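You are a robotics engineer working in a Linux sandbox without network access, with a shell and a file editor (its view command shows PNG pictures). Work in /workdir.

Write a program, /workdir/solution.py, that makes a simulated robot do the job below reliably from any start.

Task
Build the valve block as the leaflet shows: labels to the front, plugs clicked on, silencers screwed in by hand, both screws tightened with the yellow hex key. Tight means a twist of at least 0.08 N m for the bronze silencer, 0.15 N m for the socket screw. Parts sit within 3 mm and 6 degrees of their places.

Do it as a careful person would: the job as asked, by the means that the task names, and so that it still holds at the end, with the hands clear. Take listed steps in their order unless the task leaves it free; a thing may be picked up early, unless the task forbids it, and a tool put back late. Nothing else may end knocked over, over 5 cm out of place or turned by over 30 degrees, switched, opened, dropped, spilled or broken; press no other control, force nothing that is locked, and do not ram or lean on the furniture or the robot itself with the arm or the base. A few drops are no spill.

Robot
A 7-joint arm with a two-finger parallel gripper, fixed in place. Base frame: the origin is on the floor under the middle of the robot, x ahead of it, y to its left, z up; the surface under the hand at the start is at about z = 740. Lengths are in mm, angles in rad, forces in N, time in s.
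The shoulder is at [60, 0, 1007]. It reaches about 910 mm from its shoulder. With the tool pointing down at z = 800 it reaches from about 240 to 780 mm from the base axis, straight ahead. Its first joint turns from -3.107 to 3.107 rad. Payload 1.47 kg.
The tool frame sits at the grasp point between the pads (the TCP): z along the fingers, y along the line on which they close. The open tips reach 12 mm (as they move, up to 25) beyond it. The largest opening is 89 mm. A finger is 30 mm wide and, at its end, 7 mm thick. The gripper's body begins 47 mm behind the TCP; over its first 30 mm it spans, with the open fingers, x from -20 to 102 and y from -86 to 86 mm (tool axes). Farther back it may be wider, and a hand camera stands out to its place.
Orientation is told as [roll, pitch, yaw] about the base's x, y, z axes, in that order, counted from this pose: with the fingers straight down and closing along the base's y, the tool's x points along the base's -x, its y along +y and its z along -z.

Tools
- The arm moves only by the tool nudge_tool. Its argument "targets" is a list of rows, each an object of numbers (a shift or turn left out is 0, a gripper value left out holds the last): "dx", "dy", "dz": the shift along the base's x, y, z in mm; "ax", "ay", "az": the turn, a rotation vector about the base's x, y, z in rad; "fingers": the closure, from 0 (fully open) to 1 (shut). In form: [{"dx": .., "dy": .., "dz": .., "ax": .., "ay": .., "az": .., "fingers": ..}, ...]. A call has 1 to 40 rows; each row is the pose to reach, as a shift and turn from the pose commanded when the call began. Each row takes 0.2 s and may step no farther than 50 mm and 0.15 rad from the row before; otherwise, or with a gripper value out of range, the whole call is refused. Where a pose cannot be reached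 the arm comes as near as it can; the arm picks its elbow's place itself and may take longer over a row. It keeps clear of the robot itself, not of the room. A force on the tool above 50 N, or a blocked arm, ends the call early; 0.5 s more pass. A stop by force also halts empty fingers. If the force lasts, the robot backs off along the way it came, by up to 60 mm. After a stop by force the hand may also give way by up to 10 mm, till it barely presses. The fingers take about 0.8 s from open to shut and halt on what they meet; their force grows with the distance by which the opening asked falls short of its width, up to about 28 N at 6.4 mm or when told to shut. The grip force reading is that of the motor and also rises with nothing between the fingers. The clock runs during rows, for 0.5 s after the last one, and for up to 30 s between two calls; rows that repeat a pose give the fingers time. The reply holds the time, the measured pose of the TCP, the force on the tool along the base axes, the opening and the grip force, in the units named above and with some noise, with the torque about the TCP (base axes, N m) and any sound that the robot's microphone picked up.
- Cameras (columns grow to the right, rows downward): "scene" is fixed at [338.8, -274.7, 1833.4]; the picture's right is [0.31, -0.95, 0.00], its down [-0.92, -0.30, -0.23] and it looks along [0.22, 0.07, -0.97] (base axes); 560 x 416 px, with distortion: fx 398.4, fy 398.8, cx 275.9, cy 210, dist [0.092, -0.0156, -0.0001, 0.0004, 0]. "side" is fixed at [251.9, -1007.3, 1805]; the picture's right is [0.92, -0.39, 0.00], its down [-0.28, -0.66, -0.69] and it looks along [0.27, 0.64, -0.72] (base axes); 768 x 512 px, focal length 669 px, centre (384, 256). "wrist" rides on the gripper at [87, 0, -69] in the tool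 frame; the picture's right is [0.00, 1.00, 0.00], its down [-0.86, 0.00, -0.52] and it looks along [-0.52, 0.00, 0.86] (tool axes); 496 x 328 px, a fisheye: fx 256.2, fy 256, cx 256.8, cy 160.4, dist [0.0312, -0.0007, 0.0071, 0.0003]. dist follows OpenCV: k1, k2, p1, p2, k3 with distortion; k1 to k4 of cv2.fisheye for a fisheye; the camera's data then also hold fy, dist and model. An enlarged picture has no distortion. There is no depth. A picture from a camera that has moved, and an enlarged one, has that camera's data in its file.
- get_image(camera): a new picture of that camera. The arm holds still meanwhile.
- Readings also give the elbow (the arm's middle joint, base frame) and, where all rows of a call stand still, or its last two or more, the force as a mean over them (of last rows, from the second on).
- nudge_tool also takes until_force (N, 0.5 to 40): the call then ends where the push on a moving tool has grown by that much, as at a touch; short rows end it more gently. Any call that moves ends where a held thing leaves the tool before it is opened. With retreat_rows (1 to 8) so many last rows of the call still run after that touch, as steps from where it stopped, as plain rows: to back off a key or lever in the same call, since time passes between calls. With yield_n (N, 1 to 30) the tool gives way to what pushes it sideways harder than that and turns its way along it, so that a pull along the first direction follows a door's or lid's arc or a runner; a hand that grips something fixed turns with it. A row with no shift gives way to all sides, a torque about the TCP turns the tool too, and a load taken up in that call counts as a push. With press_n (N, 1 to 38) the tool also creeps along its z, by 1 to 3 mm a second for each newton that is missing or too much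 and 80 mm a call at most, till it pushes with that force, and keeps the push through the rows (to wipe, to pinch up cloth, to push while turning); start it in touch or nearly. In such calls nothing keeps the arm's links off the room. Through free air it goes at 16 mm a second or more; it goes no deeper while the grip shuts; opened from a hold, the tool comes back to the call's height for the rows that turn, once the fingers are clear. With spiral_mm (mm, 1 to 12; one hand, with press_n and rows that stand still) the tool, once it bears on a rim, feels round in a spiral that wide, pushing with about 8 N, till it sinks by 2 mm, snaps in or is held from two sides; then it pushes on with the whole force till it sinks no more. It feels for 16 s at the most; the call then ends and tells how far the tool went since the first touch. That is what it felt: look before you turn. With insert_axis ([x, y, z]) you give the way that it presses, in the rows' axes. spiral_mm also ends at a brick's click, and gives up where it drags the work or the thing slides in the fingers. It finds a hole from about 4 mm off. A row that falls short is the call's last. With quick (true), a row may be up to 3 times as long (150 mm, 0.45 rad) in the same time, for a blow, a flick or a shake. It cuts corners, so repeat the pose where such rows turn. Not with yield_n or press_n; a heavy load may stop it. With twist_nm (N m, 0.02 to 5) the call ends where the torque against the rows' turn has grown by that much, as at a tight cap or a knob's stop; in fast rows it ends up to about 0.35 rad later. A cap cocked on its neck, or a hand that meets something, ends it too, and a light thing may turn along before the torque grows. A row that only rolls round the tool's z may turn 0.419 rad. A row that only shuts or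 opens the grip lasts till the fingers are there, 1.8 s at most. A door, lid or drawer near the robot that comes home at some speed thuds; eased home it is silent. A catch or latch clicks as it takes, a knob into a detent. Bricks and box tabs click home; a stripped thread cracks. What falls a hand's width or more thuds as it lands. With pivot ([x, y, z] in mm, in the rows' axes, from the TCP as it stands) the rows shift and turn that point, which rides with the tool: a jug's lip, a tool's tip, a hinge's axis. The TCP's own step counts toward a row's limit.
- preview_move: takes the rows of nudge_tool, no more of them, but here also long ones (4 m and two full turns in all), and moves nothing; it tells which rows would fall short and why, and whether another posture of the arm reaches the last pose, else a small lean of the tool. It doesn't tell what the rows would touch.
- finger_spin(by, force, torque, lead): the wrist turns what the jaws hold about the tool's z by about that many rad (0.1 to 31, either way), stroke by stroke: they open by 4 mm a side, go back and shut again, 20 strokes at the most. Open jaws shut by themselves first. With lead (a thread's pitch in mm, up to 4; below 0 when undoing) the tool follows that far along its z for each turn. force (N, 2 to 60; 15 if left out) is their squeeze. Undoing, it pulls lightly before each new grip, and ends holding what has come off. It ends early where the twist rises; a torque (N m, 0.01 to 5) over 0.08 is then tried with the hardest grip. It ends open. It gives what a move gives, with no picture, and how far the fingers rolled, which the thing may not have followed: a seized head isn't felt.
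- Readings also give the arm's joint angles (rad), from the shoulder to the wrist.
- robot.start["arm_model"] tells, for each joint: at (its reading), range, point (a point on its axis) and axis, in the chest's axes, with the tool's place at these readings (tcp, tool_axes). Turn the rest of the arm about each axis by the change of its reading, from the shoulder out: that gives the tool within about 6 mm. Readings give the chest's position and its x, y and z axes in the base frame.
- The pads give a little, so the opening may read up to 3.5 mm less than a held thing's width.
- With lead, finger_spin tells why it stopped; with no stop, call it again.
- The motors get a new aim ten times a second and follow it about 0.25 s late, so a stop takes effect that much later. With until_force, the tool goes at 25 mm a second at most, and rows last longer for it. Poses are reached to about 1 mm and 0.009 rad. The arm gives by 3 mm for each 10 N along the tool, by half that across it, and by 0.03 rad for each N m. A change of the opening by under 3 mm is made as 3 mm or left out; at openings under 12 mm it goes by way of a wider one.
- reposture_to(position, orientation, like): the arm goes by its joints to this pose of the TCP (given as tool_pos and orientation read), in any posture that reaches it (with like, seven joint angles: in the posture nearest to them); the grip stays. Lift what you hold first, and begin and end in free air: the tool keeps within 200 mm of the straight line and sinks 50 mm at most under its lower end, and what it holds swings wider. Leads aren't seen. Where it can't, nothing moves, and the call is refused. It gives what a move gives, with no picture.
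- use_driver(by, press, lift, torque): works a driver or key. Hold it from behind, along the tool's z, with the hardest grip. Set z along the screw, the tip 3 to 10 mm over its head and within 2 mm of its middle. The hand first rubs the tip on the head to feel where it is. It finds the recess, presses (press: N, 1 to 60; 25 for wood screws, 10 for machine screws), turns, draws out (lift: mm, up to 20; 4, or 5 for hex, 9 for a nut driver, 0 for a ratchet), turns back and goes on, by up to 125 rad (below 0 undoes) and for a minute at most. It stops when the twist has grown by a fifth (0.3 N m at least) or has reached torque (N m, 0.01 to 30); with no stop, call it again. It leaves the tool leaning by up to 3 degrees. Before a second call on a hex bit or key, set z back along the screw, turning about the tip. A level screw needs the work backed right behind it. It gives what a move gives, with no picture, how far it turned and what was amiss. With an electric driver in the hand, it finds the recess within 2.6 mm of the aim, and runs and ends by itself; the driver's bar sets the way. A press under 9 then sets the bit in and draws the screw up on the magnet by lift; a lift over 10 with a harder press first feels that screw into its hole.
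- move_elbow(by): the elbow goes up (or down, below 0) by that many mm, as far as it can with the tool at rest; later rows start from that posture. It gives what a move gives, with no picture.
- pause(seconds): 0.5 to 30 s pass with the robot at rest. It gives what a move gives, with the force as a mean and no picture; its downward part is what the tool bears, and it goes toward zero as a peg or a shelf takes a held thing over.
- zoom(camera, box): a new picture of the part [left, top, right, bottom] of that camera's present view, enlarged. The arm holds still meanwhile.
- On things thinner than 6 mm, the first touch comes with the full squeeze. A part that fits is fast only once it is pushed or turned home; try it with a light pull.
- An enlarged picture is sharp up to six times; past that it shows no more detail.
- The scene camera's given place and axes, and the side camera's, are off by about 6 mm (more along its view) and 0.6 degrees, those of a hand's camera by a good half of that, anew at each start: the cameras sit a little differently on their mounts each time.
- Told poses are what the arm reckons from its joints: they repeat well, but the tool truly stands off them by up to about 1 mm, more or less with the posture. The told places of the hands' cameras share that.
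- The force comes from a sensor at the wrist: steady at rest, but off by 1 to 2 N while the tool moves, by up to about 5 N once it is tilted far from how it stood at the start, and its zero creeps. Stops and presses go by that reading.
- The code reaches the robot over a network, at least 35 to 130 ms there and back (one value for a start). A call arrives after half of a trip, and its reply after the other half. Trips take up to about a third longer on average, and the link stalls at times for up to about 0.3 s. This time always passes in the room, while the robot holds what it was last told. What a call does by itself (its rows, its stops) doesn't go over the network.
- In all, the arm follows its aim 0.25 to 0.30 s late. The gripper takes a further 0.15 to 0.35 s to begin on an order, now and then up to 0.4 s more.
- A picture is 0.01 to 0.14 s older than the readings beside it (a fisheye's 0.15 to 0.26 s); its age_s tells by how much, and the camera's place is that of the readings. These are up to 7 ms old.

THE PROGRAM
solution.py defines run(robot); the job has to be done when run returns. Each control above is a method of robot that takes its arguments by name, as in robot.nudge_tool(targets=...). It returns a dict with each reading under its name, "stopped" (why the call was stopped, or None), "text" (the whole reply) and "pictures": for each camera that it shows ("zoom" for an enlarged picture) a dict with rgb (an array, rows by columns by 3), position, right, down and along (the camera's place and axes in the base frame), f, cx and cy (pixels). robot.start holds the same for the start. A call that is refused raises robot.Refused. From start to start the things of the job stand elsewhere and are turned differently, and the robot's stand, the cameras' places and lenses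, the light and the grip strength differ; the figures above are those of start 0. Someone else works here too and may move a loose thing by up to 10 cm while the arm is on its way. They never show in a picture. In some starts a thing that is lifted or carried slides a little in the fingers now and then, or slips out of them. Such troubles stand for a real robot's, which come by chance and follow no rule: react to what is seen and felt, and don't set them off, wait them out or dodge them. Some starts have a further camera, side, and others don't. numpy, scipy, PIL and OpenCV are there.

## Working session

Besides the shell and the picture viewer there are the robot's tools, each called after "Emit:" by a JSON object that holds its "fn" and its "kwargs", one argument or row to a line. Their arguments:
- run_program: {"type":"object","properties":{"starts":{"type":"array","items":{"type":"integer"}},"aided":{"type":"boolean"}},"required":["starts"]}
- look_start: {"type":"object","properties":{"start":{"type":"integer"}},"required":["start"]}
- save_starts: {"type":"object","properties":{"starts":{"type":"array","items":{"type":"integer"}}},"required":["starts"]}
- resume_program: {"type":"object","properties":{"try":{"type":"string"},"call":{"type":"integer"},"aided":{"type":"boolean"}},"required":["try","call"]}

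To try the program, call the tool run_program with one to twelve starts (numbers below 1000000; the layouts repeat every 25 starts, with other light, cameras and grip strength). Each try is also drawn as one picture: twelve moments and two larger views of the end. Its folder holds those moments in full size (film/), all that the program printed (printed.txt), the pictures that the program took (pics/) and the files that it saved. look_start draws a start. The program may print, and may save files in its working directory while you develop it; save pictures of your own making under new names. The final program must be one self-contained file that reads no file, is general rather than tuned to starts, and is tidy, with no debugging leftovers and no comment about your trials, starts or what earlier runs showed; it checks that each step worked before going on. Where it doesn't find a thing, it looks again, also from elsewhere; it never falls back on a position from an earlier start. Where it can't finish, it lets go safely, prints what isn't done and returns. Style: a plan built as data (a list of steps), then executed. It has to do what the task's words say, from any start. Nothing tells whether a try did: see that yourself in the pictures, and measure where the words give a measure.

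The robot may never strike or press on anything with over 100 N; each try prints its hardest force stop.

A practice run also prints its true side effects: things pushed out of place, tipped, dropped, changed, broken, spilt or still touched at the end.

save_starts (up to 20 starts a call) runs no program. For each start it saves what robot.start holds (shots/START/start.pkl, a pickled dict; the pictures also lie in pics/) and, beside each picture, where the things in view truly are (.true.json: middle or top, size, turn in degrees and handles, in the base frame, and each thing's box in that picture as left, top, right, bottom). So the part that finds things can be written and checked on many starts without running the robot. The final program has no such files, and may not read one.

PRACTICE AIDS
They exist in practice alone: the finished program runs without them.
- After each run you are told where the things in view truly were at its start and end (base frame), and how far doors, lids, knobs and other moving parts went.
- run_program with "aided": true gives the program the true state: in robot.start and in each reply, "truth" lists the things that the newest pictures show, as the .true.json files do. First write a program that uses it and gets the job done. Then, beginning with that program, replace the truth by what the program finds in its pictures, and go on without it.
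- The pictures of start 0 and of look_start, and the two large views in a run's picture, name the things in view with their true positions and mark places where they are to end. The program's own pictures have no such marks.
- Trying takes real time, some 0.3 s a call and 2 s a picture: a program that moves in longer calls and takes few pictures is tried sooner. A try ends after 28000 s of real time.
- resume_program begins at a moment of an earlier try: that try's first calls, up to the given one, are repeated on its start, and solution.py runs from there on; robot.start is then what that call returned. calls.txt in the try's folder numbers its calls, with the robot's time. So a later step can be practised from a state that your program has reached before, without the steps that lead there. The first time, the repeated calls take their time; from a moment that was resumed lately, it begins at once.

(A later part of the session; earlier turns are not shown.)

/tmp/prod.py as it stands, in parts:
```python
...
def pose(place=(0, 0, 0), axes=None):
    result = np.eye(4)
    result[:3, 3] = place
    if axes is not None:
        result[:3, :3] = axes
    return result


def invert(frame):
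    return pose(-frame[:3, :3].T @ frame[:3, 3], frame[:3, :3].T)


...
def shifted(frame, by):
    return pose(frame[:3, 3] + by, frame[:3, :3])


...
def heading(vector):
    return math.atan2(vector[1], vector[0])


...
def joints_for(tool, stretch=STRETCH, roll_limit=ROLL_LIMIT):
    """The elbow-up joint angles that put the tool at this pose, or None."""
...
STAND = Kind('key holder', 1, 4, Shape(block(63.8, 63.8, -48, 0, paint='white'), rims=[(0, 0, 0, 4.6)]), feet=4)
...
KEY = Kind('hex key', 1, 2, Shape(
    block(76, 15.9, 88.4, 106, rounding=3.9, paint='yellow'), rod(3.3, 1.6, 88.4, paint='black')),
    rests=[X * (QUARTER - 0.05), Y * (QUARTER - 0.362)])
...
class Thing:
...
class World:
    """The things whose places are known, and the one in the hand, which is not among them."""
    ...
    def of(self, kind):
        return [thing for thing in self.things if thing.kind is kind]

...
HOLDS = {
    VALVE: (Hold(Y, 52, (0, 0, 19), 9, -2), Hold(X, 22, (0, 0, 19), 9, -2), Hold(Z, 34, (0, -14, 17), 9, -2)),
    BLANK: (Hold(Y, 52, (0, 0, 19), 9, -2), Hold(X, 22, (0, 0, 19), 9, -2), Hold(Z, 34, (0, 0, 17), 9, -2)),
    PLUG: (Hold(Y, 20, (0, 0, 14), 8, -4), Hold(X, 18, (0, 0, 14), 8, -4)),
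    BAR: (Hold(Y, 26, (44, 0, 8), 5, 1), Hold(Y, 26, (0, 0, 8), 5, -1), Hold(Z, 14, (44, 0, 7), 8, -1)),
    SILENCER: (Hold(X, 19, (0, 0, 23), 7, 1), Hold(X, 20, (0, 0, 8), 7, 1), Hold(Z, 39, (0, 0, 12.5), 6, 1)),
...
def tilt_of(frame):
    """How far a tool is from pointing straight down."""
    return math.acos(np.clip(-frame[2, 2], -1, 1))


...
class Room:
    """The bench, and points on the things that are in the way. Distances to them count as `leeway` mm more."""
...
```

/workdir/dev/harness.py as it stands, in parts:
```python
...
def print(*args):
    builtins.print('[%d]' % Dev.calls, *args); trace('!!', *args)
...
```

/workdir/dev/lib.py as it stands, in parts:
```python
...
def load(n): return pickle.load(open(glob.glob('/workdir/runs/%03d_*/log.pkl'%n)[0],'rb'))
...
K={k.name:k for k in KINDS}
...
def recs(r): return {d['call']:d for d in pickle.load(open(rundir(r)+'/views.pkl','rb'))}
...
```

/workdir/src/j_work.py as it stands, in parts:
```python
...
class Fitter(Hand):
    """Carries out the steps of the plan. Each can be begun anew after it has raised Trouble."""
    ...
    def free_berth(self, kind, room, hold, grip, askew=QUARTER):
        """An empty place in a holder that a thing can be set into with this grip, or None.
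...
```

View /workdir/view/a.png

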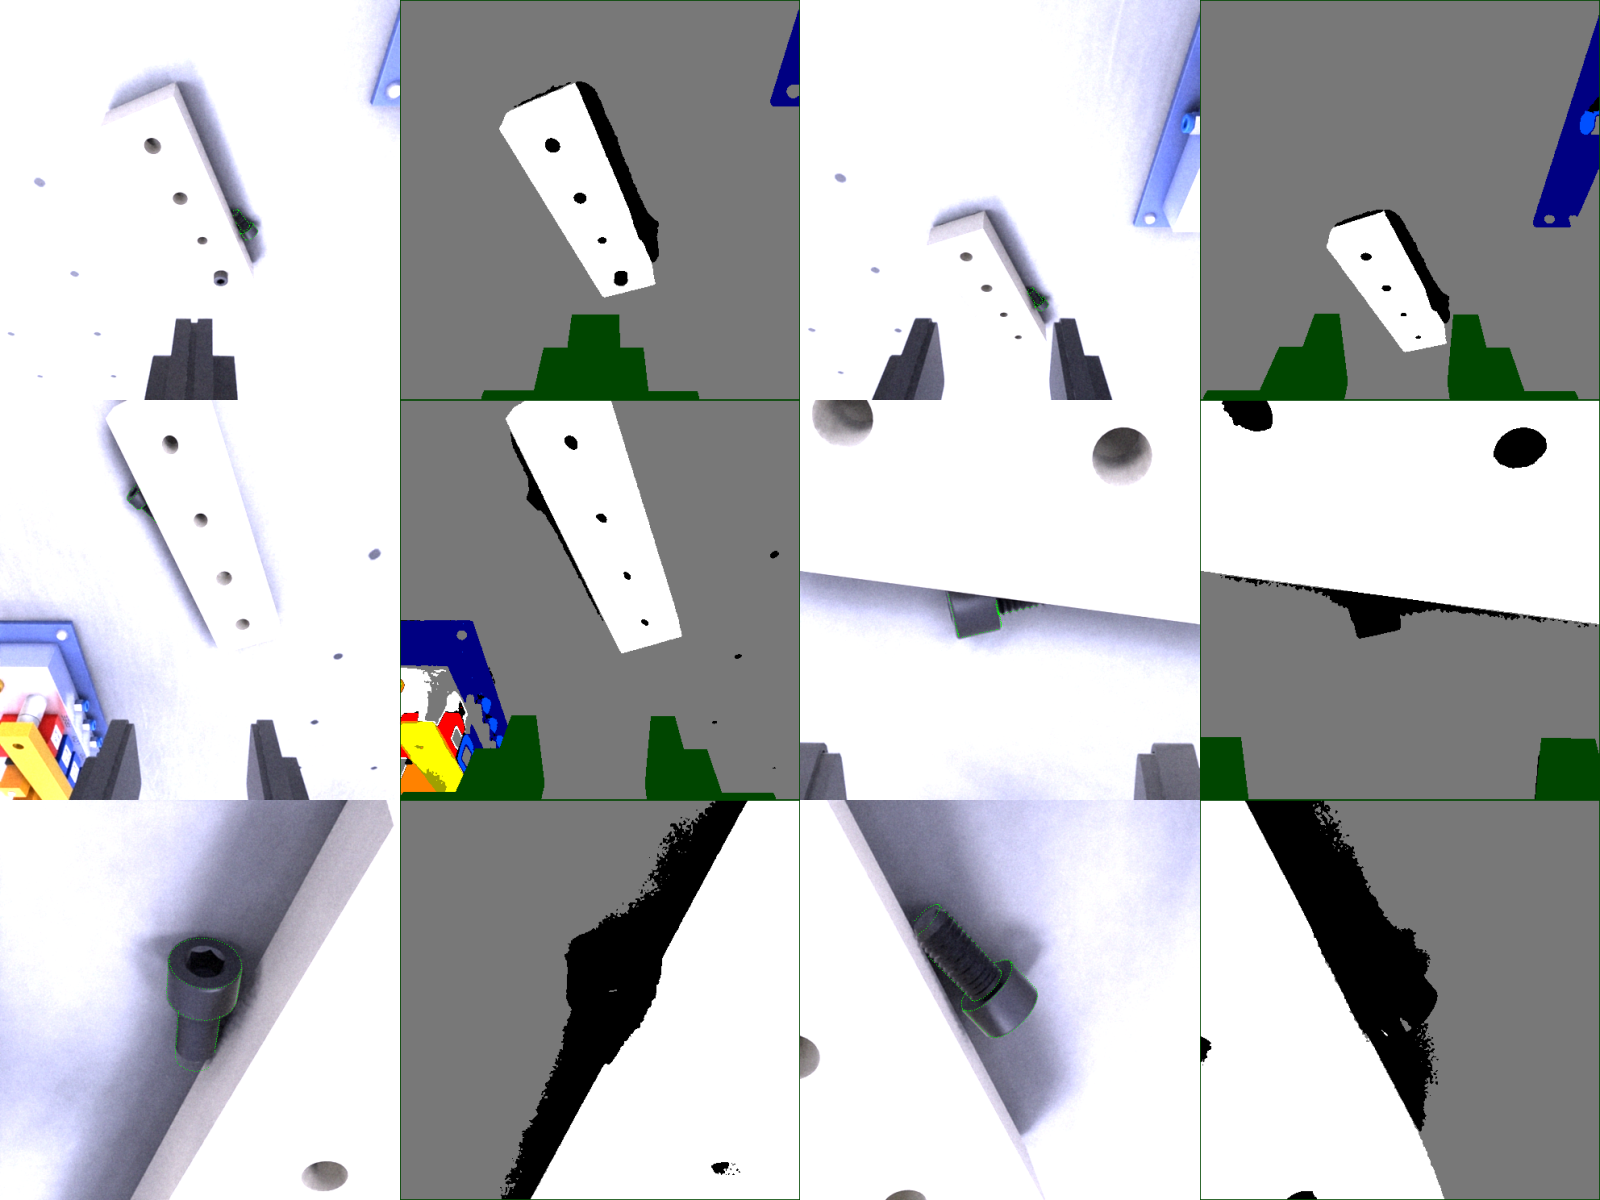

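```bash
cd /workdir; sed -n 815,850p runs/041_start315/calls.txt | tr '\n' ';'; cat > dev/k23.py <<'EOF'
exec(open('/workdir/dev/lib.py').read())
s=pickle.load(open('/workdir/runs/041_start315/state22.pkl','rb'))
print(s['arm']['joints'],joints_for(s['arm']['tool'],700,4)); 
W=World()
for d in s['things']:
    t=Thing(K[d['kind']],d['pose']); t.fixed=d['fixed']; W.things.append(t)
f=Fitter.__new__(Fitter); f.__dict__.update(s['rest']); f.world=W; W.held=Thing(KEY,np.eye(4)); hold=HOLDS[KEY][s['hold']]
class A: pass
f.arm=A(); f.arm.tool=s['arm']['tool']
print(W.of(STAND)[0].pose[:3,3], f.key_yaw, hold, np.round(f.in_hand,2))
b=f.free_berth(KEY,Room(W.things),hold,invert(f.in_hand)); print(heading(b[:,0]))
for h in (0,44,55,60,75):
    T=shifted(b,Z*h)@invert(f.in_hand); j=joints_for(T,700,4)
    lo=[x for x in range(560,700,2) if joints_for(T,x,4) is not None][0]
    print(h,np.round(T[:3,3]),np.round(j,2),lo, tilt_of(T))
R=recs('041_start315')
for c in R:
    if c>815: print(c,np.round(R[c]['tool'][:3,3]))
EOF
python3 dev/k23.py; grep -h "out of reach" runs/03[4-9]*/log.txt runs/04*/log.txt | grep ">>" | cut -c1-170 | awk '{$1="";$2="";print}' | sort | uniq -c; grep -c REFUSED runs/04*/log.txt | grep -v ":0"
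```

```text
815 1431.2 s nudge_tool;816 1432.3 s nudge_tool;817 1432.3 s zoom;818 1435.8 s reposture_to;819 1438.1 s reposture_to;820 1440.8 s reposture_to;821 1441.9 s nudge_tool;822 1443.0 s nudge_tool;823 1444.0 s nudge_tool;824 1445.1 s nudge_tool;825 1446.3 s nudge_tool;826 1447.2 s nudge_tool;827 1448.3 s nudge_tool;828 1449.2 s nudge_tool;829 1450.2 s nudge_tool;830 1451.0 s nudge_tool;831 1452.1 s nudge_tool;832 1452.9 s nudge_tool;833 1454.0 s nudge_tool;834 1454.8 s nudge_tool;835 1455.8 s nudge_tool;836 1456.7 s nudge_tool;837 1457.7 s nudge_tool;838 1458.7 s nudge_tool;839 1459.8 s nudge_tool;840 1460.8 s nudge_tool;841 1463.2 s reposture_to;842 1464.3 s nudge_tool;843 1468.1 s nudge_tool;844 1469.4 s nudge_tool;845 1470.6 s nudge_tool;846 1473.3 s reposture_to;847 1475.1 s nudge_tool;[-0.311  0.225 -0.194  1.953  0.637  0.574  2.098] [-0.49015756  0.21875581  0.          1.96079801  0.57183932  0.55189586  2.13771968]
[ 700.4709606  -489.37194457  792.01317233] -1.8008367120118163 Hold(axis=array([0., 1., 0.]), width=16, heart=(0, 0, 97), reach=9, least=3) [[ 0.84 -0.   -0.54 49.53]
 [ 0.   -1.   -0.    0.04]
 [-0.54 -0.01 -0.84 99.23]
 [ 0.    0.    0.    1.  ]]
1.7207559415779767
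0 [ 698. -478.  858.] [-0.55  1.12  0.    0.78 -0.54  0.92 -2.01] 638 0.5691744379462069
44 [ 698. -478.  902.] [-0.54  1.09  0.    0.71 -0.51  1.   -2.06] 642 0.5691744379462069
55 [ 698. -478.  913.] [-0.54  1.09  0.    0.69 -0.5   1.03 -2.07] 644 0.5691744379462069
60 [ 698. -478.  918.] [-0.54  1.09  0.    0.67 -0.49  1.04 -2.08] 644 0.5691744379462069
75 [ 698. -478.  933.] [-0.54  1.1   0.    0.62 -0.48  1.08 -2.1 ] 646 0.5691744379462069
817 [ 618. -258.  962.]
     10   >> out of reach, approached as far as the arm can: row 1 (row 1: the arm is stretched; short by 7.0 mm and 0.0 rad)
runs/040_start309/log.txt:1
runs/040_start322/log.txt:1
runs/041_start315/log.txt:5
runs/041_start322/log.txt:2
runs/041_start347/log.txt:4
```

```bash
cd /workdir; ls; wc -l src/*.py; cat src/k_run.py
```

```text
dev
pics
runs
shots
solution.py
src
start0
view
    77 src/a_geom.py
   165 src/b_shape.py
    63 src/c_kin.py
   280 src/d_view.py
    89 src/e_kinds.py
   277 src/f_world.py
    72 src/g_arm.py
   342 src/h_plan.py
   340 src/i_hand.py
   453 src/j_work.py
    45 src/k_run.py
  2203 total
# ---------------------------------------------------------------- the job

Step = namedtuple('Step', 'words skill details')
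PLAN = [Step('find the parts', Fitter.look_round, ())]
for end, port in zip(('left', 'right'), PORTS):
    PLAN += [Step(f'start the {end} silencer in its port', Fitter.mount, (SILENCER, (*port, 0))),
             Step(f'screw the {end} silencer tight by hand', Fitter.turn_by_hand, (SILENCER, (*port, 0), 0))]
for number, x in enumerate(STATIONS[:3], 1):
    PLAN += [Step(f'put a valve on station {number}', Fitter.mount, (VALVE, (x, 0, 0)))]
PLAN += [Step('put the blanking block on station 4', Fitter.mount, (BLANK, (STATIONS[3], 0, 0)))]
for number, x in enumerate(STATIONS[:3], 1):
    PLAN += [Step(f'put a plug on valve {number}', Fitter.mount, (PLUG, (x, 14, 34))),
             Step(f'see that plug {number} has clicked on', Fitter.press_home, (PLUG, (x, 14, 34)))]
PLAN += [Step('lay the clamp bar on its posts', Fitter.mount, (BAR, (0, -12, 34)))]
for end, post in zip(('left', 'right'), POSTS):
    PLAN += [Step(f'start the {end} screw in its post', Fitter.mount, (SCREW, (*post, BAR_TOP))),
             Step(f'run the {end} screw down', Fitter.turn_by_hand, (SCREW, (*post, BAR_TOP), 1.0))]
for end, post in zip(('left', 'right'), POSTS):
    PLAN += [Step(f'tighten the {end} screw with the key', Fitter.tighten_with_key, (SCREW, (*post, BAR_TOP)))]
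PLAN += [Step('put the key back', Fitter.return_key, ()), Step('check the finished block', Fitter.inspect, ())]
ATTEMPTS = 10
PATIENCE = 600      # the seconds of computing after which a step is not begun anew


def carry_out(fitter, step):
    deadline = time.process_time() + PATIENCE
    for _ in range(ATTEMPTS):
        try:
            step.skill(fitter, *step.details)
            return True
        except (Trouble, fitter.arm.robot.Refused) as trouble:
            print(f'{step.words}: {trouble}')
        if time.process_time() > deadline:
            break
    return False


def run(robot):
    fitter = Fitter(robot)
    for number, step in enumerate(PLAN):
        if not carry_out(fitter, step):
            fitter.leave()
            print('Not done:', '; '.join(rest.words for rest in PLAN[number:]))
            return
    print('The valve block is built.')
```

```bash
cd /workdir; cat src/j_work.py
```

```text
# ---------------------------------------------------------------- fitting the parts

# How a thing goes into its seat. The kind that the seat is on. Heights over the seat: where to stop and look, where it
# stops if it misses, and under which it has entered. Then how far over the rim it is held between tries, how far
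# aside it is first let down to feel how low it hangs, from how far off it enters, and the push home.
Way = namedtuple('Way', 'base hover rim entry clear aside catch push')
WAYS = {
    SILENCER: Way(MANIFOLD, 32, 7, 5.6, 3, -5, 1.0, 0),
    VALVE: Way(MANIFOLD, 44, 8, 4, 3, 3.5, 0.9, 8),
    BLANK: Way(MANIFOLD, 44, 8, 4, 3, 3.5, 0.9, 8),
    PLUG: Way(VALVE, 30, 7.1, 3.5, 3, 3.5, 0.6, 25),
    BAR: Way(MANIFOLD, 34, 4.7, 2.4, 3, 4, 1.0, 6),
    SCREW: Way(BAR, 34, 17, 10, 3, 0, 1.8, 0),
    KEY: Way(MANIFOLD, 18, 4.8, 1.6, 7, 30, 0.85, 0),
}
INTO_STAND = Way(STAND, 60, 44, 30, 7, 14, 1.3, 0)
SPOTS = np.array([(x, y, 0) for x, y in itertools.product(np.linspace(-4.2, 4.2, 29), repeat=2)])      # round a seat
LOCAL = (2, 2, 0.1, 0.002, 0.002, 0.01)         # the slack of a mounted thing, seen from a new posture of the arm
ASTRAY = (1, 1, 0.5, 0.01, 0.01, 0.03)          # of one that may lie beside its seat
PROUD = (0.3, 0.3, 3, 0.003, 0.003, 0.01)       # and of one that may stand over it

# A thread's pitch, how deep the fingers take its head, and the twist (N m) to which it is tightened.
Thread = namedtuple('Thread', 'pitch bite twist')
THREADS = {SILENCER: Thread(1.3, 8, 0.14), SCREW: Thread(1.25, 6.5, 0.26)}
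HEXAGON = math.pi / 3
# How the key, which looks the same from both sides, may be turned in its holder from how it stood; the best first.
SKEWS = [side + way * 0.19 * step for steps in (range(3), range(3, 9)) for side in (0, HALF) for step in steps
         for way in (1, -1)]


class Fitter(Hand):
    """Carries out the steps of the plan. Each can be begun anew after it has raised Trouble."""

    @property
    def manifold(self):
        return self.world.of(MANIFOLD)[0]

    def seat(self, place):
        return self.manifold.pose @ pose(place)

    def landing(self, seat, way):
        """The shift from a seat to the spot on a level top where the held thing is first let down."""
        if way is INTO_STAND:
            return way.aside * self.arm.tool[:3, 1] + Z * way.rim
        if way is WAYS[KEY]:
            to_bar = (self.seat((0, POSTS[0][1], BAR_TOP)) - seat)[:3, 3]
            return way.aside * level(heading(to_bar)) + Z * to_bar[2]
        return way.aside * -self.manifold.pose[:3, 1] + Z * way.rim

    def sight(self, base, seat, way, height_known):
        """From one picture, corrects the held thing's pose, and gives the seat as it lies on its base."""
        held = self.world.held
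        if held.kind is KEY:        # its black tip shows only against the bar or beside the holder's hole
            self.move(shifted(self.arm.aim, ((seat - self.held_pose)[:3, 3] + self.landing(seat, way)) * (1, 1, 0)))
        middle = (carry(self.held_pose, held.kind.heart if held.kind is BAR else Z * 10) + carry(seat, Z * way.rim)) / 2
        view = self.photo(middle, 0.7 * held.shape.radius + 28)
        screens = [*self.world.besides(base), Placed(held.shape, self.held_pose)]
        frame, proof = settle(base.shape, base.pose, view, LOCAL, pose(seat[:3, 3]), screens)
        trace('base', base.kind.name, (frame @ invert(base.pose) @ seat - seat)[:3, 3], proof)  # dev
        if not base.fixed and not sound(proof._replace(shown=1)):
            self.rise(20)
            self.world.lose(base)
            raise Trouble(f'the {base.kind.name} is not where it was')
        cant, swing = self.in_hand[1, 2], self.find_tip(view) if held.kind is KEY else 0
        drop = self.sight_held(view, height_known)
        canted = held.kind is KEY and abs(self.in_hand[1, 2] - cant) > 0.07
        if drop > 2 and height_known or swing > 0.07 or canted:
            held.failures += 0.5 * canted
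            self.rise(20)
            raise Trouble(f'the {held.kind.name} has slid in the fingers')
        return frame @ invert(base.pose) @ seat

    def find_tip(self, view):
        """Swings the held key's pose about the pads if a view shows its dark shaft to end elsewhere. Gives how far."""
        frame, across = view.tool @ self.in_hand, view.tool[:3, 1]
        angles = np.linspace(-0.35, 0.35, 141)
        tries = np.array([swung(frame, carry(frame, self.hold.heart), across * angle) for angle in angles])
        ends = tries[:, :3, 3] + 1.6 * Z + 3.3 * level(heading((view.camera - frame)[:3, 3]))
        darkest = np.min([view.brightness(ends + across * aside) for aside in (-2, 0, 2)], axis=0)
        dark = darkest < np.percentile(darkest, 10) + 50
        end = np.argmax(dark[:-1] & ~dark[1:])
        trace('tip', angles[end], darkest[end + 3 - 141] - darkest[end - 3])  # dev
        if dark[:end].sum() <= 10 or np.ptp(darkest[end - 3:end + 4]) < 30 or abs(angles[end]) < 0.022:
            return 0.0
        self.in_hand = invert(view.tool) @ tries[end]
        return abs(angles[end])

    def height_over(self, seat):
        return self.held_pose[2, 3] - seat[2, 3]

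    def lift(self, seat, height):
        """Raises the held thing straight up to a height over a seat."""
        self.rise(max(seat[2, 3] + height - (self.arm.aim @ self.in_hand)[2, 3], 1))

    def rests_at(self, seat, height):
        """Corrects how low the held thing hangs, now that it bears on something of known height over a seat."""
        self.in_hand = invert(self.arm.tool) @ shifted(self.held_pose, Z * (height - self.height_over(seat)))

    def approach(self, base, seat, way):
        """Brings the held thing over its seat, and finds how low it hangs by a touch beside it."""
        self.travel(shifted(seat, Z * way.hover) @ invert(self.in_hand))
        landing = self.landing(seat, way)
        self.bring(shifted(self.sight(base, seat, way, False), np.r_[landing[:2], way.hover]))
        if self.arm.go(shifted(self.arm.aim, Z * (landing[2] + 4 - way.hover)), step=4, until_force=4) and way.aside:
            if not self.feel_down(9 + way.clear):
                self.rise()
                raise Trouble(f'the {self.world.held.kind.name} did not touch its seat')
        self.check_grip()
        trace('rim', self.height_over(seat) - landing[2], self.arm.stopped)  # dev
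        if abs(self.height_over(seat) - landing[2]) > 2 * way.clear:
            self.rise()
            self.world.lost_at = seat[:3, 3]
            raise Trouble(f'the {self.world.held.kind.name} met something over its seat')
        if way.aside:
            self.rests_at(seat, landing[2])
            self.lift(seat, way.rim + way.clear)

    def enter(self, base, seat, way):
        """Tries the held thing at its seat, each time where the misses so far leave the best odds, till it goes in.

        Gives the seat as seen.
        """
        def caught(offsets):
            return np.exp(-np.square(np.square(offsets).sum(-1) / way.catch ** 2))

        odds = (1 + np.square(SPOTS).sum(1) / 0.8 ** 2) ** -2
        for _ in range(16):
            seen = self.sight(base, seat, way, bool(way.aside))
            spot = SPOTS[np.argmax(caught(SPOTS[:, None] - SPOTS) @ odds)]
            self.bring(shifted(seen, Z * (way.rim + 2.5) + spot))
            trace('over', spot, (self.held_pose - seen)[:3, 3])  # dev
            self.feel_down(way.rim + 6)
            odds *= 1 - 0.85 * caught(SPOTS - (self.held_pose - seen)[:3, 3] * (1, 1, 0))
            trace('tap', spot, (self.held_pose - seen)[:3, 3], self.arm.force)  # dev
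            if self.height_over(seat) > way.rim + 1:
                self.rests_at(seat, way.rim)
            else:
                if way.entry <= self.height_over(seat) < way.rim - 0.6:     # on the lead-in, down which a push takes it
                    self.feel_down(way.rim - way.entry + 4, 8)
                    trace('pushed', (self.held_pose - seen)[:3, 3], self.arm.force)  # dev
                if way is WAYS[KEY]:
                    self.seek_hexagon(seen, way)
            if self.height_over(seat) < way.entry:
                return seen
            self.lift(seat, way.rim + way.clear)
        self.rise()
        self.world.held.failures += 0.5
        raise Trouble(f'the {self.world.held.kind.name} does not go into its seat')

    def seek_hexagon(self, seat, way):
        """Turns the key, bearing lightly, till it drops into the socket or a sixth of a turn has gone by."""
        start = shifted(self.arm.aim, Z * -3)
        for angle in (0.37, 0.74, 1.11):
            if self.height_over(seat) < way.entry:
                return
            self.arm.go(swung(start, seat[:3, 3], Z * -angle), bend=0.1, twist_nm=0.15)
            trace('seek', self.height_over(seat), self.twist_about(seat[:3, 3]), self.arm.force, self.arm.stopped)  # dev
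            self.arm.go(swung(self.arm.aim, seat[:3, 3], Z * 0.06))     # under twist it neither sinks nor comes out
            trace('eased', self.height_over(seat), self.twist_about(seat[:3, 3]), self.arm.force)  # dev
            if self.arm.force[2] < 2:
                self.feel_down(way.rim)
                start[2, 3] = self.arm.aim[2, 3] - 3

    def insert(self, holder, berth):
        """Sets the held thing into a berth of a holder."""
        kind = self.world.held.kind
        way = INTO_STAND if kind is KEY else WAYS[kind]._replace(aside=0)
        self.approach(holder, berth, way)
        self.let_go(self.enter(holder, berth, way))

    def free_berth(self, kind, room, hold, grip, askew=QUARTER):
        """An empty place in a holder that a thing can be set into with this grip, or None.

        The key is to stand as nearly as may be as it stood, and so far `askew` at most.
        """
        others = [thing for thing in self.world.things if not thing.kind.folds and thing.kind.count > 1]
        berths = [berth for berth in self.world.berths(kind)
                  if all(norm((berth - thing.pose)[:3, 3]) > 15 for thing in others)]
        if kind is KEY:
            seats = [pose(berth[:3, 3], turn(Z * (self.key_yaw + skew))) for berth in berths for skew in SKEWS
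                     if abs(wrap(skew, HALF)) <= askew]
        else:
            seats = sorted((each for berth in berths for each in variants(kind, berth)),
                           key=lambda seat: norm(turn_of(invert(seat @ grip) @ self.arm.tool)))
        seats = [seat for seat in seats if self.world.held or joints_for(seat @ grip, KEY_STRETCH) is not None]
        return next((seat for seat in seats if room.takes(seat @ grip, opened(hold.width), least=1.5)), None)

    def put_away(self):
        """Puts what the hand holds back into a holder, or else on a free spot of the bench."""
        if self.world.lost_at is not None:
            self.search([TRAY, STAND])
        kind, grip, room = self.world.held.kind, invert(self.in_hand), Room(self.world.things)
        berth = self.free_berth(kind, room, self.hold, grip) if self.world.held.failures < 3 else None
        self.world.held.failures += 0.5
        if berth is not None:
            return self.insert(self.world.of(STAND if kind is KEY else TRAY)[0], berth)
        return self.lay_down()

    def fetch(self, kind, goal_for):
        """Ends with a thing of this kind in a grip for which `goal_for` finds a pose to take it to. Gives that pose."""
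        def goal(hold, grip, leeway=0.0):
            return goal_for(kind, Room(self.world.besides(*self.world.loose(kind)), leeway), hold, grip)

        def serves(hold, grip):
            return goal(hold, grip) is not None

        held = self.world.held
        if held and (held.kind is not kind or held.failures >= 1):
            self.put_away()
        for _ in range(7):
            if self.world.held:
                for found in (goal(self.hold, invert(self.in_hand), leeway) for leeway in (0, 1.2)):
                    if found is not None:
                        return found
                self.put_away()
            thing, pick = self.choose(kind, serves)
            pick = self.home_in(thing, pick, serves)
            trace('pick', kind.name, pick.pose, pick.hold.width, pick.grip, pick.goal)  # dev
            self.take(thing, pick)
            if pick.goal is not None:
                self.set_down(pick.goal)
        raise Trouble(f'no grip on the {kind.name} would serve')

    def stroke(self, seat, opening):
        """How far there is room to turn the held thing clockwise from this pose on its seat."""
        tool = shifted(seat @ invert(self.in_hand), Z * 3)
        return -min(arcs(Room(self.world.things, 1.3), tool, seat[:3, 3], opening, -7 * HALF / 6, 0)[-1], default=0)

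    def twist_about(self, axis):
        """The twist with which the work holds back a clockwise turn."""
        return (self.arm.moment + np.cross((self.arm.tool[:3, 3] - axis) / 1000, self.arm.force))[2]

    def wind(self, axis, angle, goal, step):
        """Turns clockwise about an upright by an angle at most. Gives how far it went and whether the twist came."""
        arm, start, unloaded = self.arm, self.arm.aim, self.twist_about(axis)
        gone = wary = 0.0
        while gone < angle - 0.02:
            ahead = min(gone + 0.08, angle) if gone < wary else angle
            angles = [*np.linspace(gone, ahead, math.ceil((ahead - gone) / step) + 1)[1:], ahead]
            rows = [swung(start, axis, Z * -each) for each in angles]
            arrived = arm.follow(rows, twist_nm=0.07 if gone >= wary else 0.3)
            self.check_grip()
            midway = (gone + ahead) / 2
            gone = midway + wrap(heading(start[:, 1]) - heading(arm.aim[:, 1]) - midway)
            felt = self.twist_about(axis) - unloaded
            trace('wind', gone, felt, arm.force, arm.stopped)  # dev
            if felt > goal:
                arm.go(swung(arm.aim, axis, Z * 0.05))
                return gone, True
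            if not arrived or felt > 0.05:
                wary = gone + 0.2
        return gone, False

    def swing(self, axis, angle):
        """Turns the hand, which is clear of the work, about an upright."""
        start = self.arm.aim
        rows = [swung(start, axis, Z * each) for each in np.linspace(0, angle, math.ceil(abs(angle) / 0.28) + 1)]
        if not self.arm.follow(rows[1:] + rows[-1:], quick=True):
            self.check_grip()
            raise Trouble(f'the hand did not turn: {self.arm.stopped}')

    def measure(self, thing, seat, slack, view):
        """Where a view shows a thing that should be on a seat, in the seat's frame; None if it is not there."""
        manifold, screens = self.manifold, self.world.besides(thing)
        seen = fit(manifold.shape, manifold.pose, [view], LOCAL, pose(seat[:3, 3]), 2.5, self.world.besides(manifold))
        drift = seen @ invert(manifold.pose)
        if norm((drift @ seat - seat)[:3, 3]) > 1.5:
            drift = np.eye(4)
        frame, proof = settle(thing.shape, drift @ thing.pose, view, slack, screens=screens)
        found = invert(drift @ seat) @ thing.kind.like(frame, seat)
        trace('measured', thing.kind.name, (drift @ seat - seat)[:3, 3], twist_of(found), proof)  # dev
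        needed = 1.25 if proof.edges > 0.5 else 1.35
        return found if proof.paint > 0.5 and proof.paint + proof.edges > needed else None

    def find_on(self, thing, seat, slack, within):
        """A thing's pose in its seat's frame, if it is seen within some mm of it, from here or from either end."""
        radius, along = thing.shape.radius + 22, heading(self.manifold.pose[:, 0])
        looks = [functools.partial(self.look_at, thing.middle, radius, 110 + radius, along + side)
                 for side in (0.7, HALF - 0.7)]
        for look in [functools.partial(self.photo, thing.middle, radius), *looks]:
            found = self.measure(thing, seat, slack, look())
            if found is not None and thing.kind.gap(found, np.eye(4)) < within:
                return found
        return None

    def mount(self, kind, place):
        """Puts a part on its seat, pushes it home or starts its thread, and checks that it is there. Gives the part."""
        world, way, nominal = self.world, WAYS[kind], self.seat(place)
        if world.mounted(kind, nominal):
            return world.mounted(kind, nominal)
        seat = self.fetch(kind, functools.partial(seat_for, nominal))
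        bases = [thing for thing in world.of(way.base) if thing.fixed]
        base = min(bases, key=lambda thing: norm((thing.pose - seat)[:3, 3]))
        world.held.failures += 0.5
        self.arm.snapped = False
        self.approach(base, seat, way)
        seen = self.enter(base, seat, way)
        if way.push:
            self.feel_down(way.push / 2 + 4, way.push, 0.8)
        height = self.height_over(seat)
        trace('home', height, self.arm.snapped)  # dev
        if kind in THREADS:
            self.move(shifted(self.arm.aim, Z * -1.2))
            angle = min(self.stroke(seat, opened(self.hold.width)), 3.0)
            gone, _ = self.wind(seen[:3, 3], angle, THREADS[kind].twist, 0.14)
            height -= gone * THREADS[kind].pitch / math.tau
        thing = self.let_go(shifted(nominal, Z * height * (kind in THREADS)), 40)
        thing.clicked = kind is PLUG and self.arm.snapped
        if not thing.clicked and self.find_on(thing, thing.pose, ASTRAY, 2.2 if kind is BAR else 2.8) is None:
            world.lose(thing)
            raise Trouble(f'the {kind.name} is not on its seat')
        thing.fixed = True
        return thing

    def press_home(self, kind, place):
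        """Presses on a plug with the shut fingers if it has not been heard to click."""
        seat, plug, top = self.seat(place), self.mount(kind, place), kind.shape.hull[:, 2].max()
        if not plug.clicked:
            self.arm.snapped = False
            self.travel(hand_down(carry(seat, Z * (top + tip_depth(0) + 8)), heading(seat[:, 0]) + HALF), 0)
            self.feel_down(30, 28, 1)
            self.rise()
            plug.clicked = self.arm.snapped
            trace('pressed', plug.clicked)  # dev
            if not plug.clicked and self.find_on(plug, seat, PROUD, 1.0) is None:
                raise Trouble(f'the {kind.name} has not clicked on')

    def turn_by_hand(self, kind, place, proud):
        """Turns a threaded part with the fingers: till it is tight, or only till it stands `proud` mm over its seat."""
        seat, thread, hold = self.seat(place), THREADS[kind], HOLDS[kind][0]
        thing, opening = self.mount(kind, place), opened(hold.width)
        over = kind.shape.hull[:, 2].max() - thread.bite + tip_depth(hold.width)
        goal, step = (thread.twist / 2, 0.14) if proud else (thread.twist, 0.1)
        room = Room(self.world.besides(thing))
        high, low = sector(room, hand_down(seat[:3, 3] + Z * (over + proud), 0), seat[:3, 3], opening)
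        for _ in range(4):
            above = hand_down(thing.pose[:3, 3] + Z * (over + 25), high)
            self.travel(above, opening)
            found = self.find_on(thing, seat, PROUD, 12)
            if found is None:
                self.world.lose(thing)
                raise Trouble(f'the {kind.name} is not in its thread')
            thing.pose = shifted(seat, Z * found[2, 3])
            if proud and found[2, 3] < proud + 0.8:
                return
            self.travel(above)
            view = self.photo(thing.middle, 40)
            axis = settle(kind.shape, thing.pose, view, LOCAL, screens=self.world.besides(thing))[0][:3, 3]
            self.move(hand_down(axis + Z * over, high), step=5, until_force=5)
            to_go = (found[2, 3] - (proud or -2.5)) / thread.pitch * math.tau
            while to_go > 0.3:
                self.arm.grip(0)
                if abs(self.arm.opening - hold.width) > 3:
                    raise Trouble(f'the fingers missed the {kind.name}')
                gone, tight = self.wind(axis, min(high - low, to_go), goal, step)
                self.arm.grip(opening)
                to_go -= gone
                thing.pose = shifted(seat, Z * max(thing.pose[2, 3] - seat[2, 3] - gone * thread.pitch / math.tau, 0))
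                if tight:
                    self.rise(25)
                    return self.check_tight(thing, seat)
                if to_go > 0.3:
                    self.swing(axis, gone)
                    self.move(hand_down(np.r_[axis[:2], thing.pose[2, 3] + over], high))
            self.rise(25)
        raise Trouble(f'the {kind.name} does not run down')

    def check_tight(self, thing, seat):
        if self.find_on(thing, seat, PROUD, 1.9) is None:
            raise Trouble(f'the {thing.kind.name} has stuck short of its seat')
        thing.pose = seat

    def tighten_with_key(self, kind, place):
        """Turns a screw with the key, stroke by stroke, till it is tight."""
        seat, thread, way = self.seat(place), THREADS[kind], WAYS[KEY]
        screw, manifold = self.world.mounted(kind, seat), self.manifold
        if not self.world.held:     # only from its holder can the key be gripped upright
            self.stow_key(QUARTER)
        socket = first = self.fetch(KEY, functools.partial(seat_for, shifted(screw.pose, Z * SOCKET_FLOOR)))
        stroke = self.stroke(socket, self.hold.width)
        self.world.held.failures += 0.5
        self.approach(manifold, socket, way)
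        if carry(self.in_hand, self.hold.heart)[2] > tip_depth(self.hold.width):
            self.world.held.failures += 0.5
            raise Trouble('the key hangs too low in the fingers to be turned')
        for _ in range(16):
            axis = self.enter(manifold, socket, way)[:3, 3]
            used = wrap(heading(first[:, 0]) - heading(self.held_pose[:, 0]))
            gone, tight = self.wind(axis, stroke - used, thread.twist, 0.1)
            screw.pose = shifted(seat, Z * max(screw.pose[2, 3] - seat[2, 3] - gone * thread.pitch / math.tau, 0))
            if not tight:
                self.move(swung(self.arm.aim, axis, Z * 0.04))
            self.lift(socket, way.rim + way.clear)
            if tight:
                self.world.held.failures = 0
                self.rise(12)
                return self.check_tight(screw, seat)
            back = HEXAGON * math.floor((used + gone) / HEXAGON)
            self.swing(axis, back)
            socket = pose(screw.pose[:3, 3] + Z * SOCKET_FLOOR, turn(Z * heading(self.held_pose[:, 0])))
        raise Trouble(f'the {kind.name} does not get tight')

    def stowed(self, key, askew):
        return self.world.berthed(KEY, key.pose) and abs(wrap(heading(key.pose[:, 0]) - self.key_yaw, HALF)) <= askew

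    def stow_key(self, askew):
        """Stands the key in its holder, so far askew at most, unless it stands there like that already."""
        world = self.world
        if world.lacks(STAND) or world.lacks(KEY) or world.lost_at is not None:
            self.search([STAND, KEY])
        if world.lacks(STAND):
            raise Trouble('the key holder is not to be seen')
        if not any(self.stowed(key, askew) for key in world.of(KEY)):
            berth = self.fetch(KEY, functools.partial(self.free_berth, askew=askew))
            self.insert(world.of(STAND)[0], berth)

    def return_key(self):
        """Puts the key back into its holder, turned as it was, and looks that it stands there."""
        world = self.world
        self.stow_key(QUARTER)
        self.stow_key(0.45)
        (key,) = world.of(KEY)
        view = self.photo(key.middle, key.shape.radius + 22)
        if world.examine(key, view) is None:
            world.let_fall(key)
            raise Trouble('the key is not to be seen in its holder')
        if not self.stowed(key, 0.49):
            raise Trouble('the key does not stand in its holder as it did')

    def inspect(self):
        """Looks at the parts on top of the finished block from both ends, and leaves the hand clear of it."""
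        frame = self.manifold.pose
        for x, side in ((-55, HALF + 0.5), (55, -0.5)):
            self.look_at(carry(frame, (x, 0, 30)), 90, 200, heading(frame[:, 0]) + side)
            for thing in self.world.things:
                if thing.kind in (SILENCER, PLUG, BAR, SCREW) and carry(invert(frame), thing.middle)[0] * x >= -1:
                    if self.find_on(thing, thing.pose, ASTRAY, 3) is None:
                        raise Trouble(f'a {thing.kind.name} is not on its seat')
        self.withdraw()

    def withdraw(self):
        self.travel(lookout(520, 0, math.copysign(QUARTER, -self.arm.tool[1, 0])))

    def leave(self):
        """Puts down what the hand holds, as well as can be, and takes the hand away."""
        for action in (self.put_away, self.lower_and_open, self.withdraw):
            try:
                if self.world.held or action == self.withdraw:
                    action()
            except (Trouble, self.arm.robot.Refused):
                pass
```

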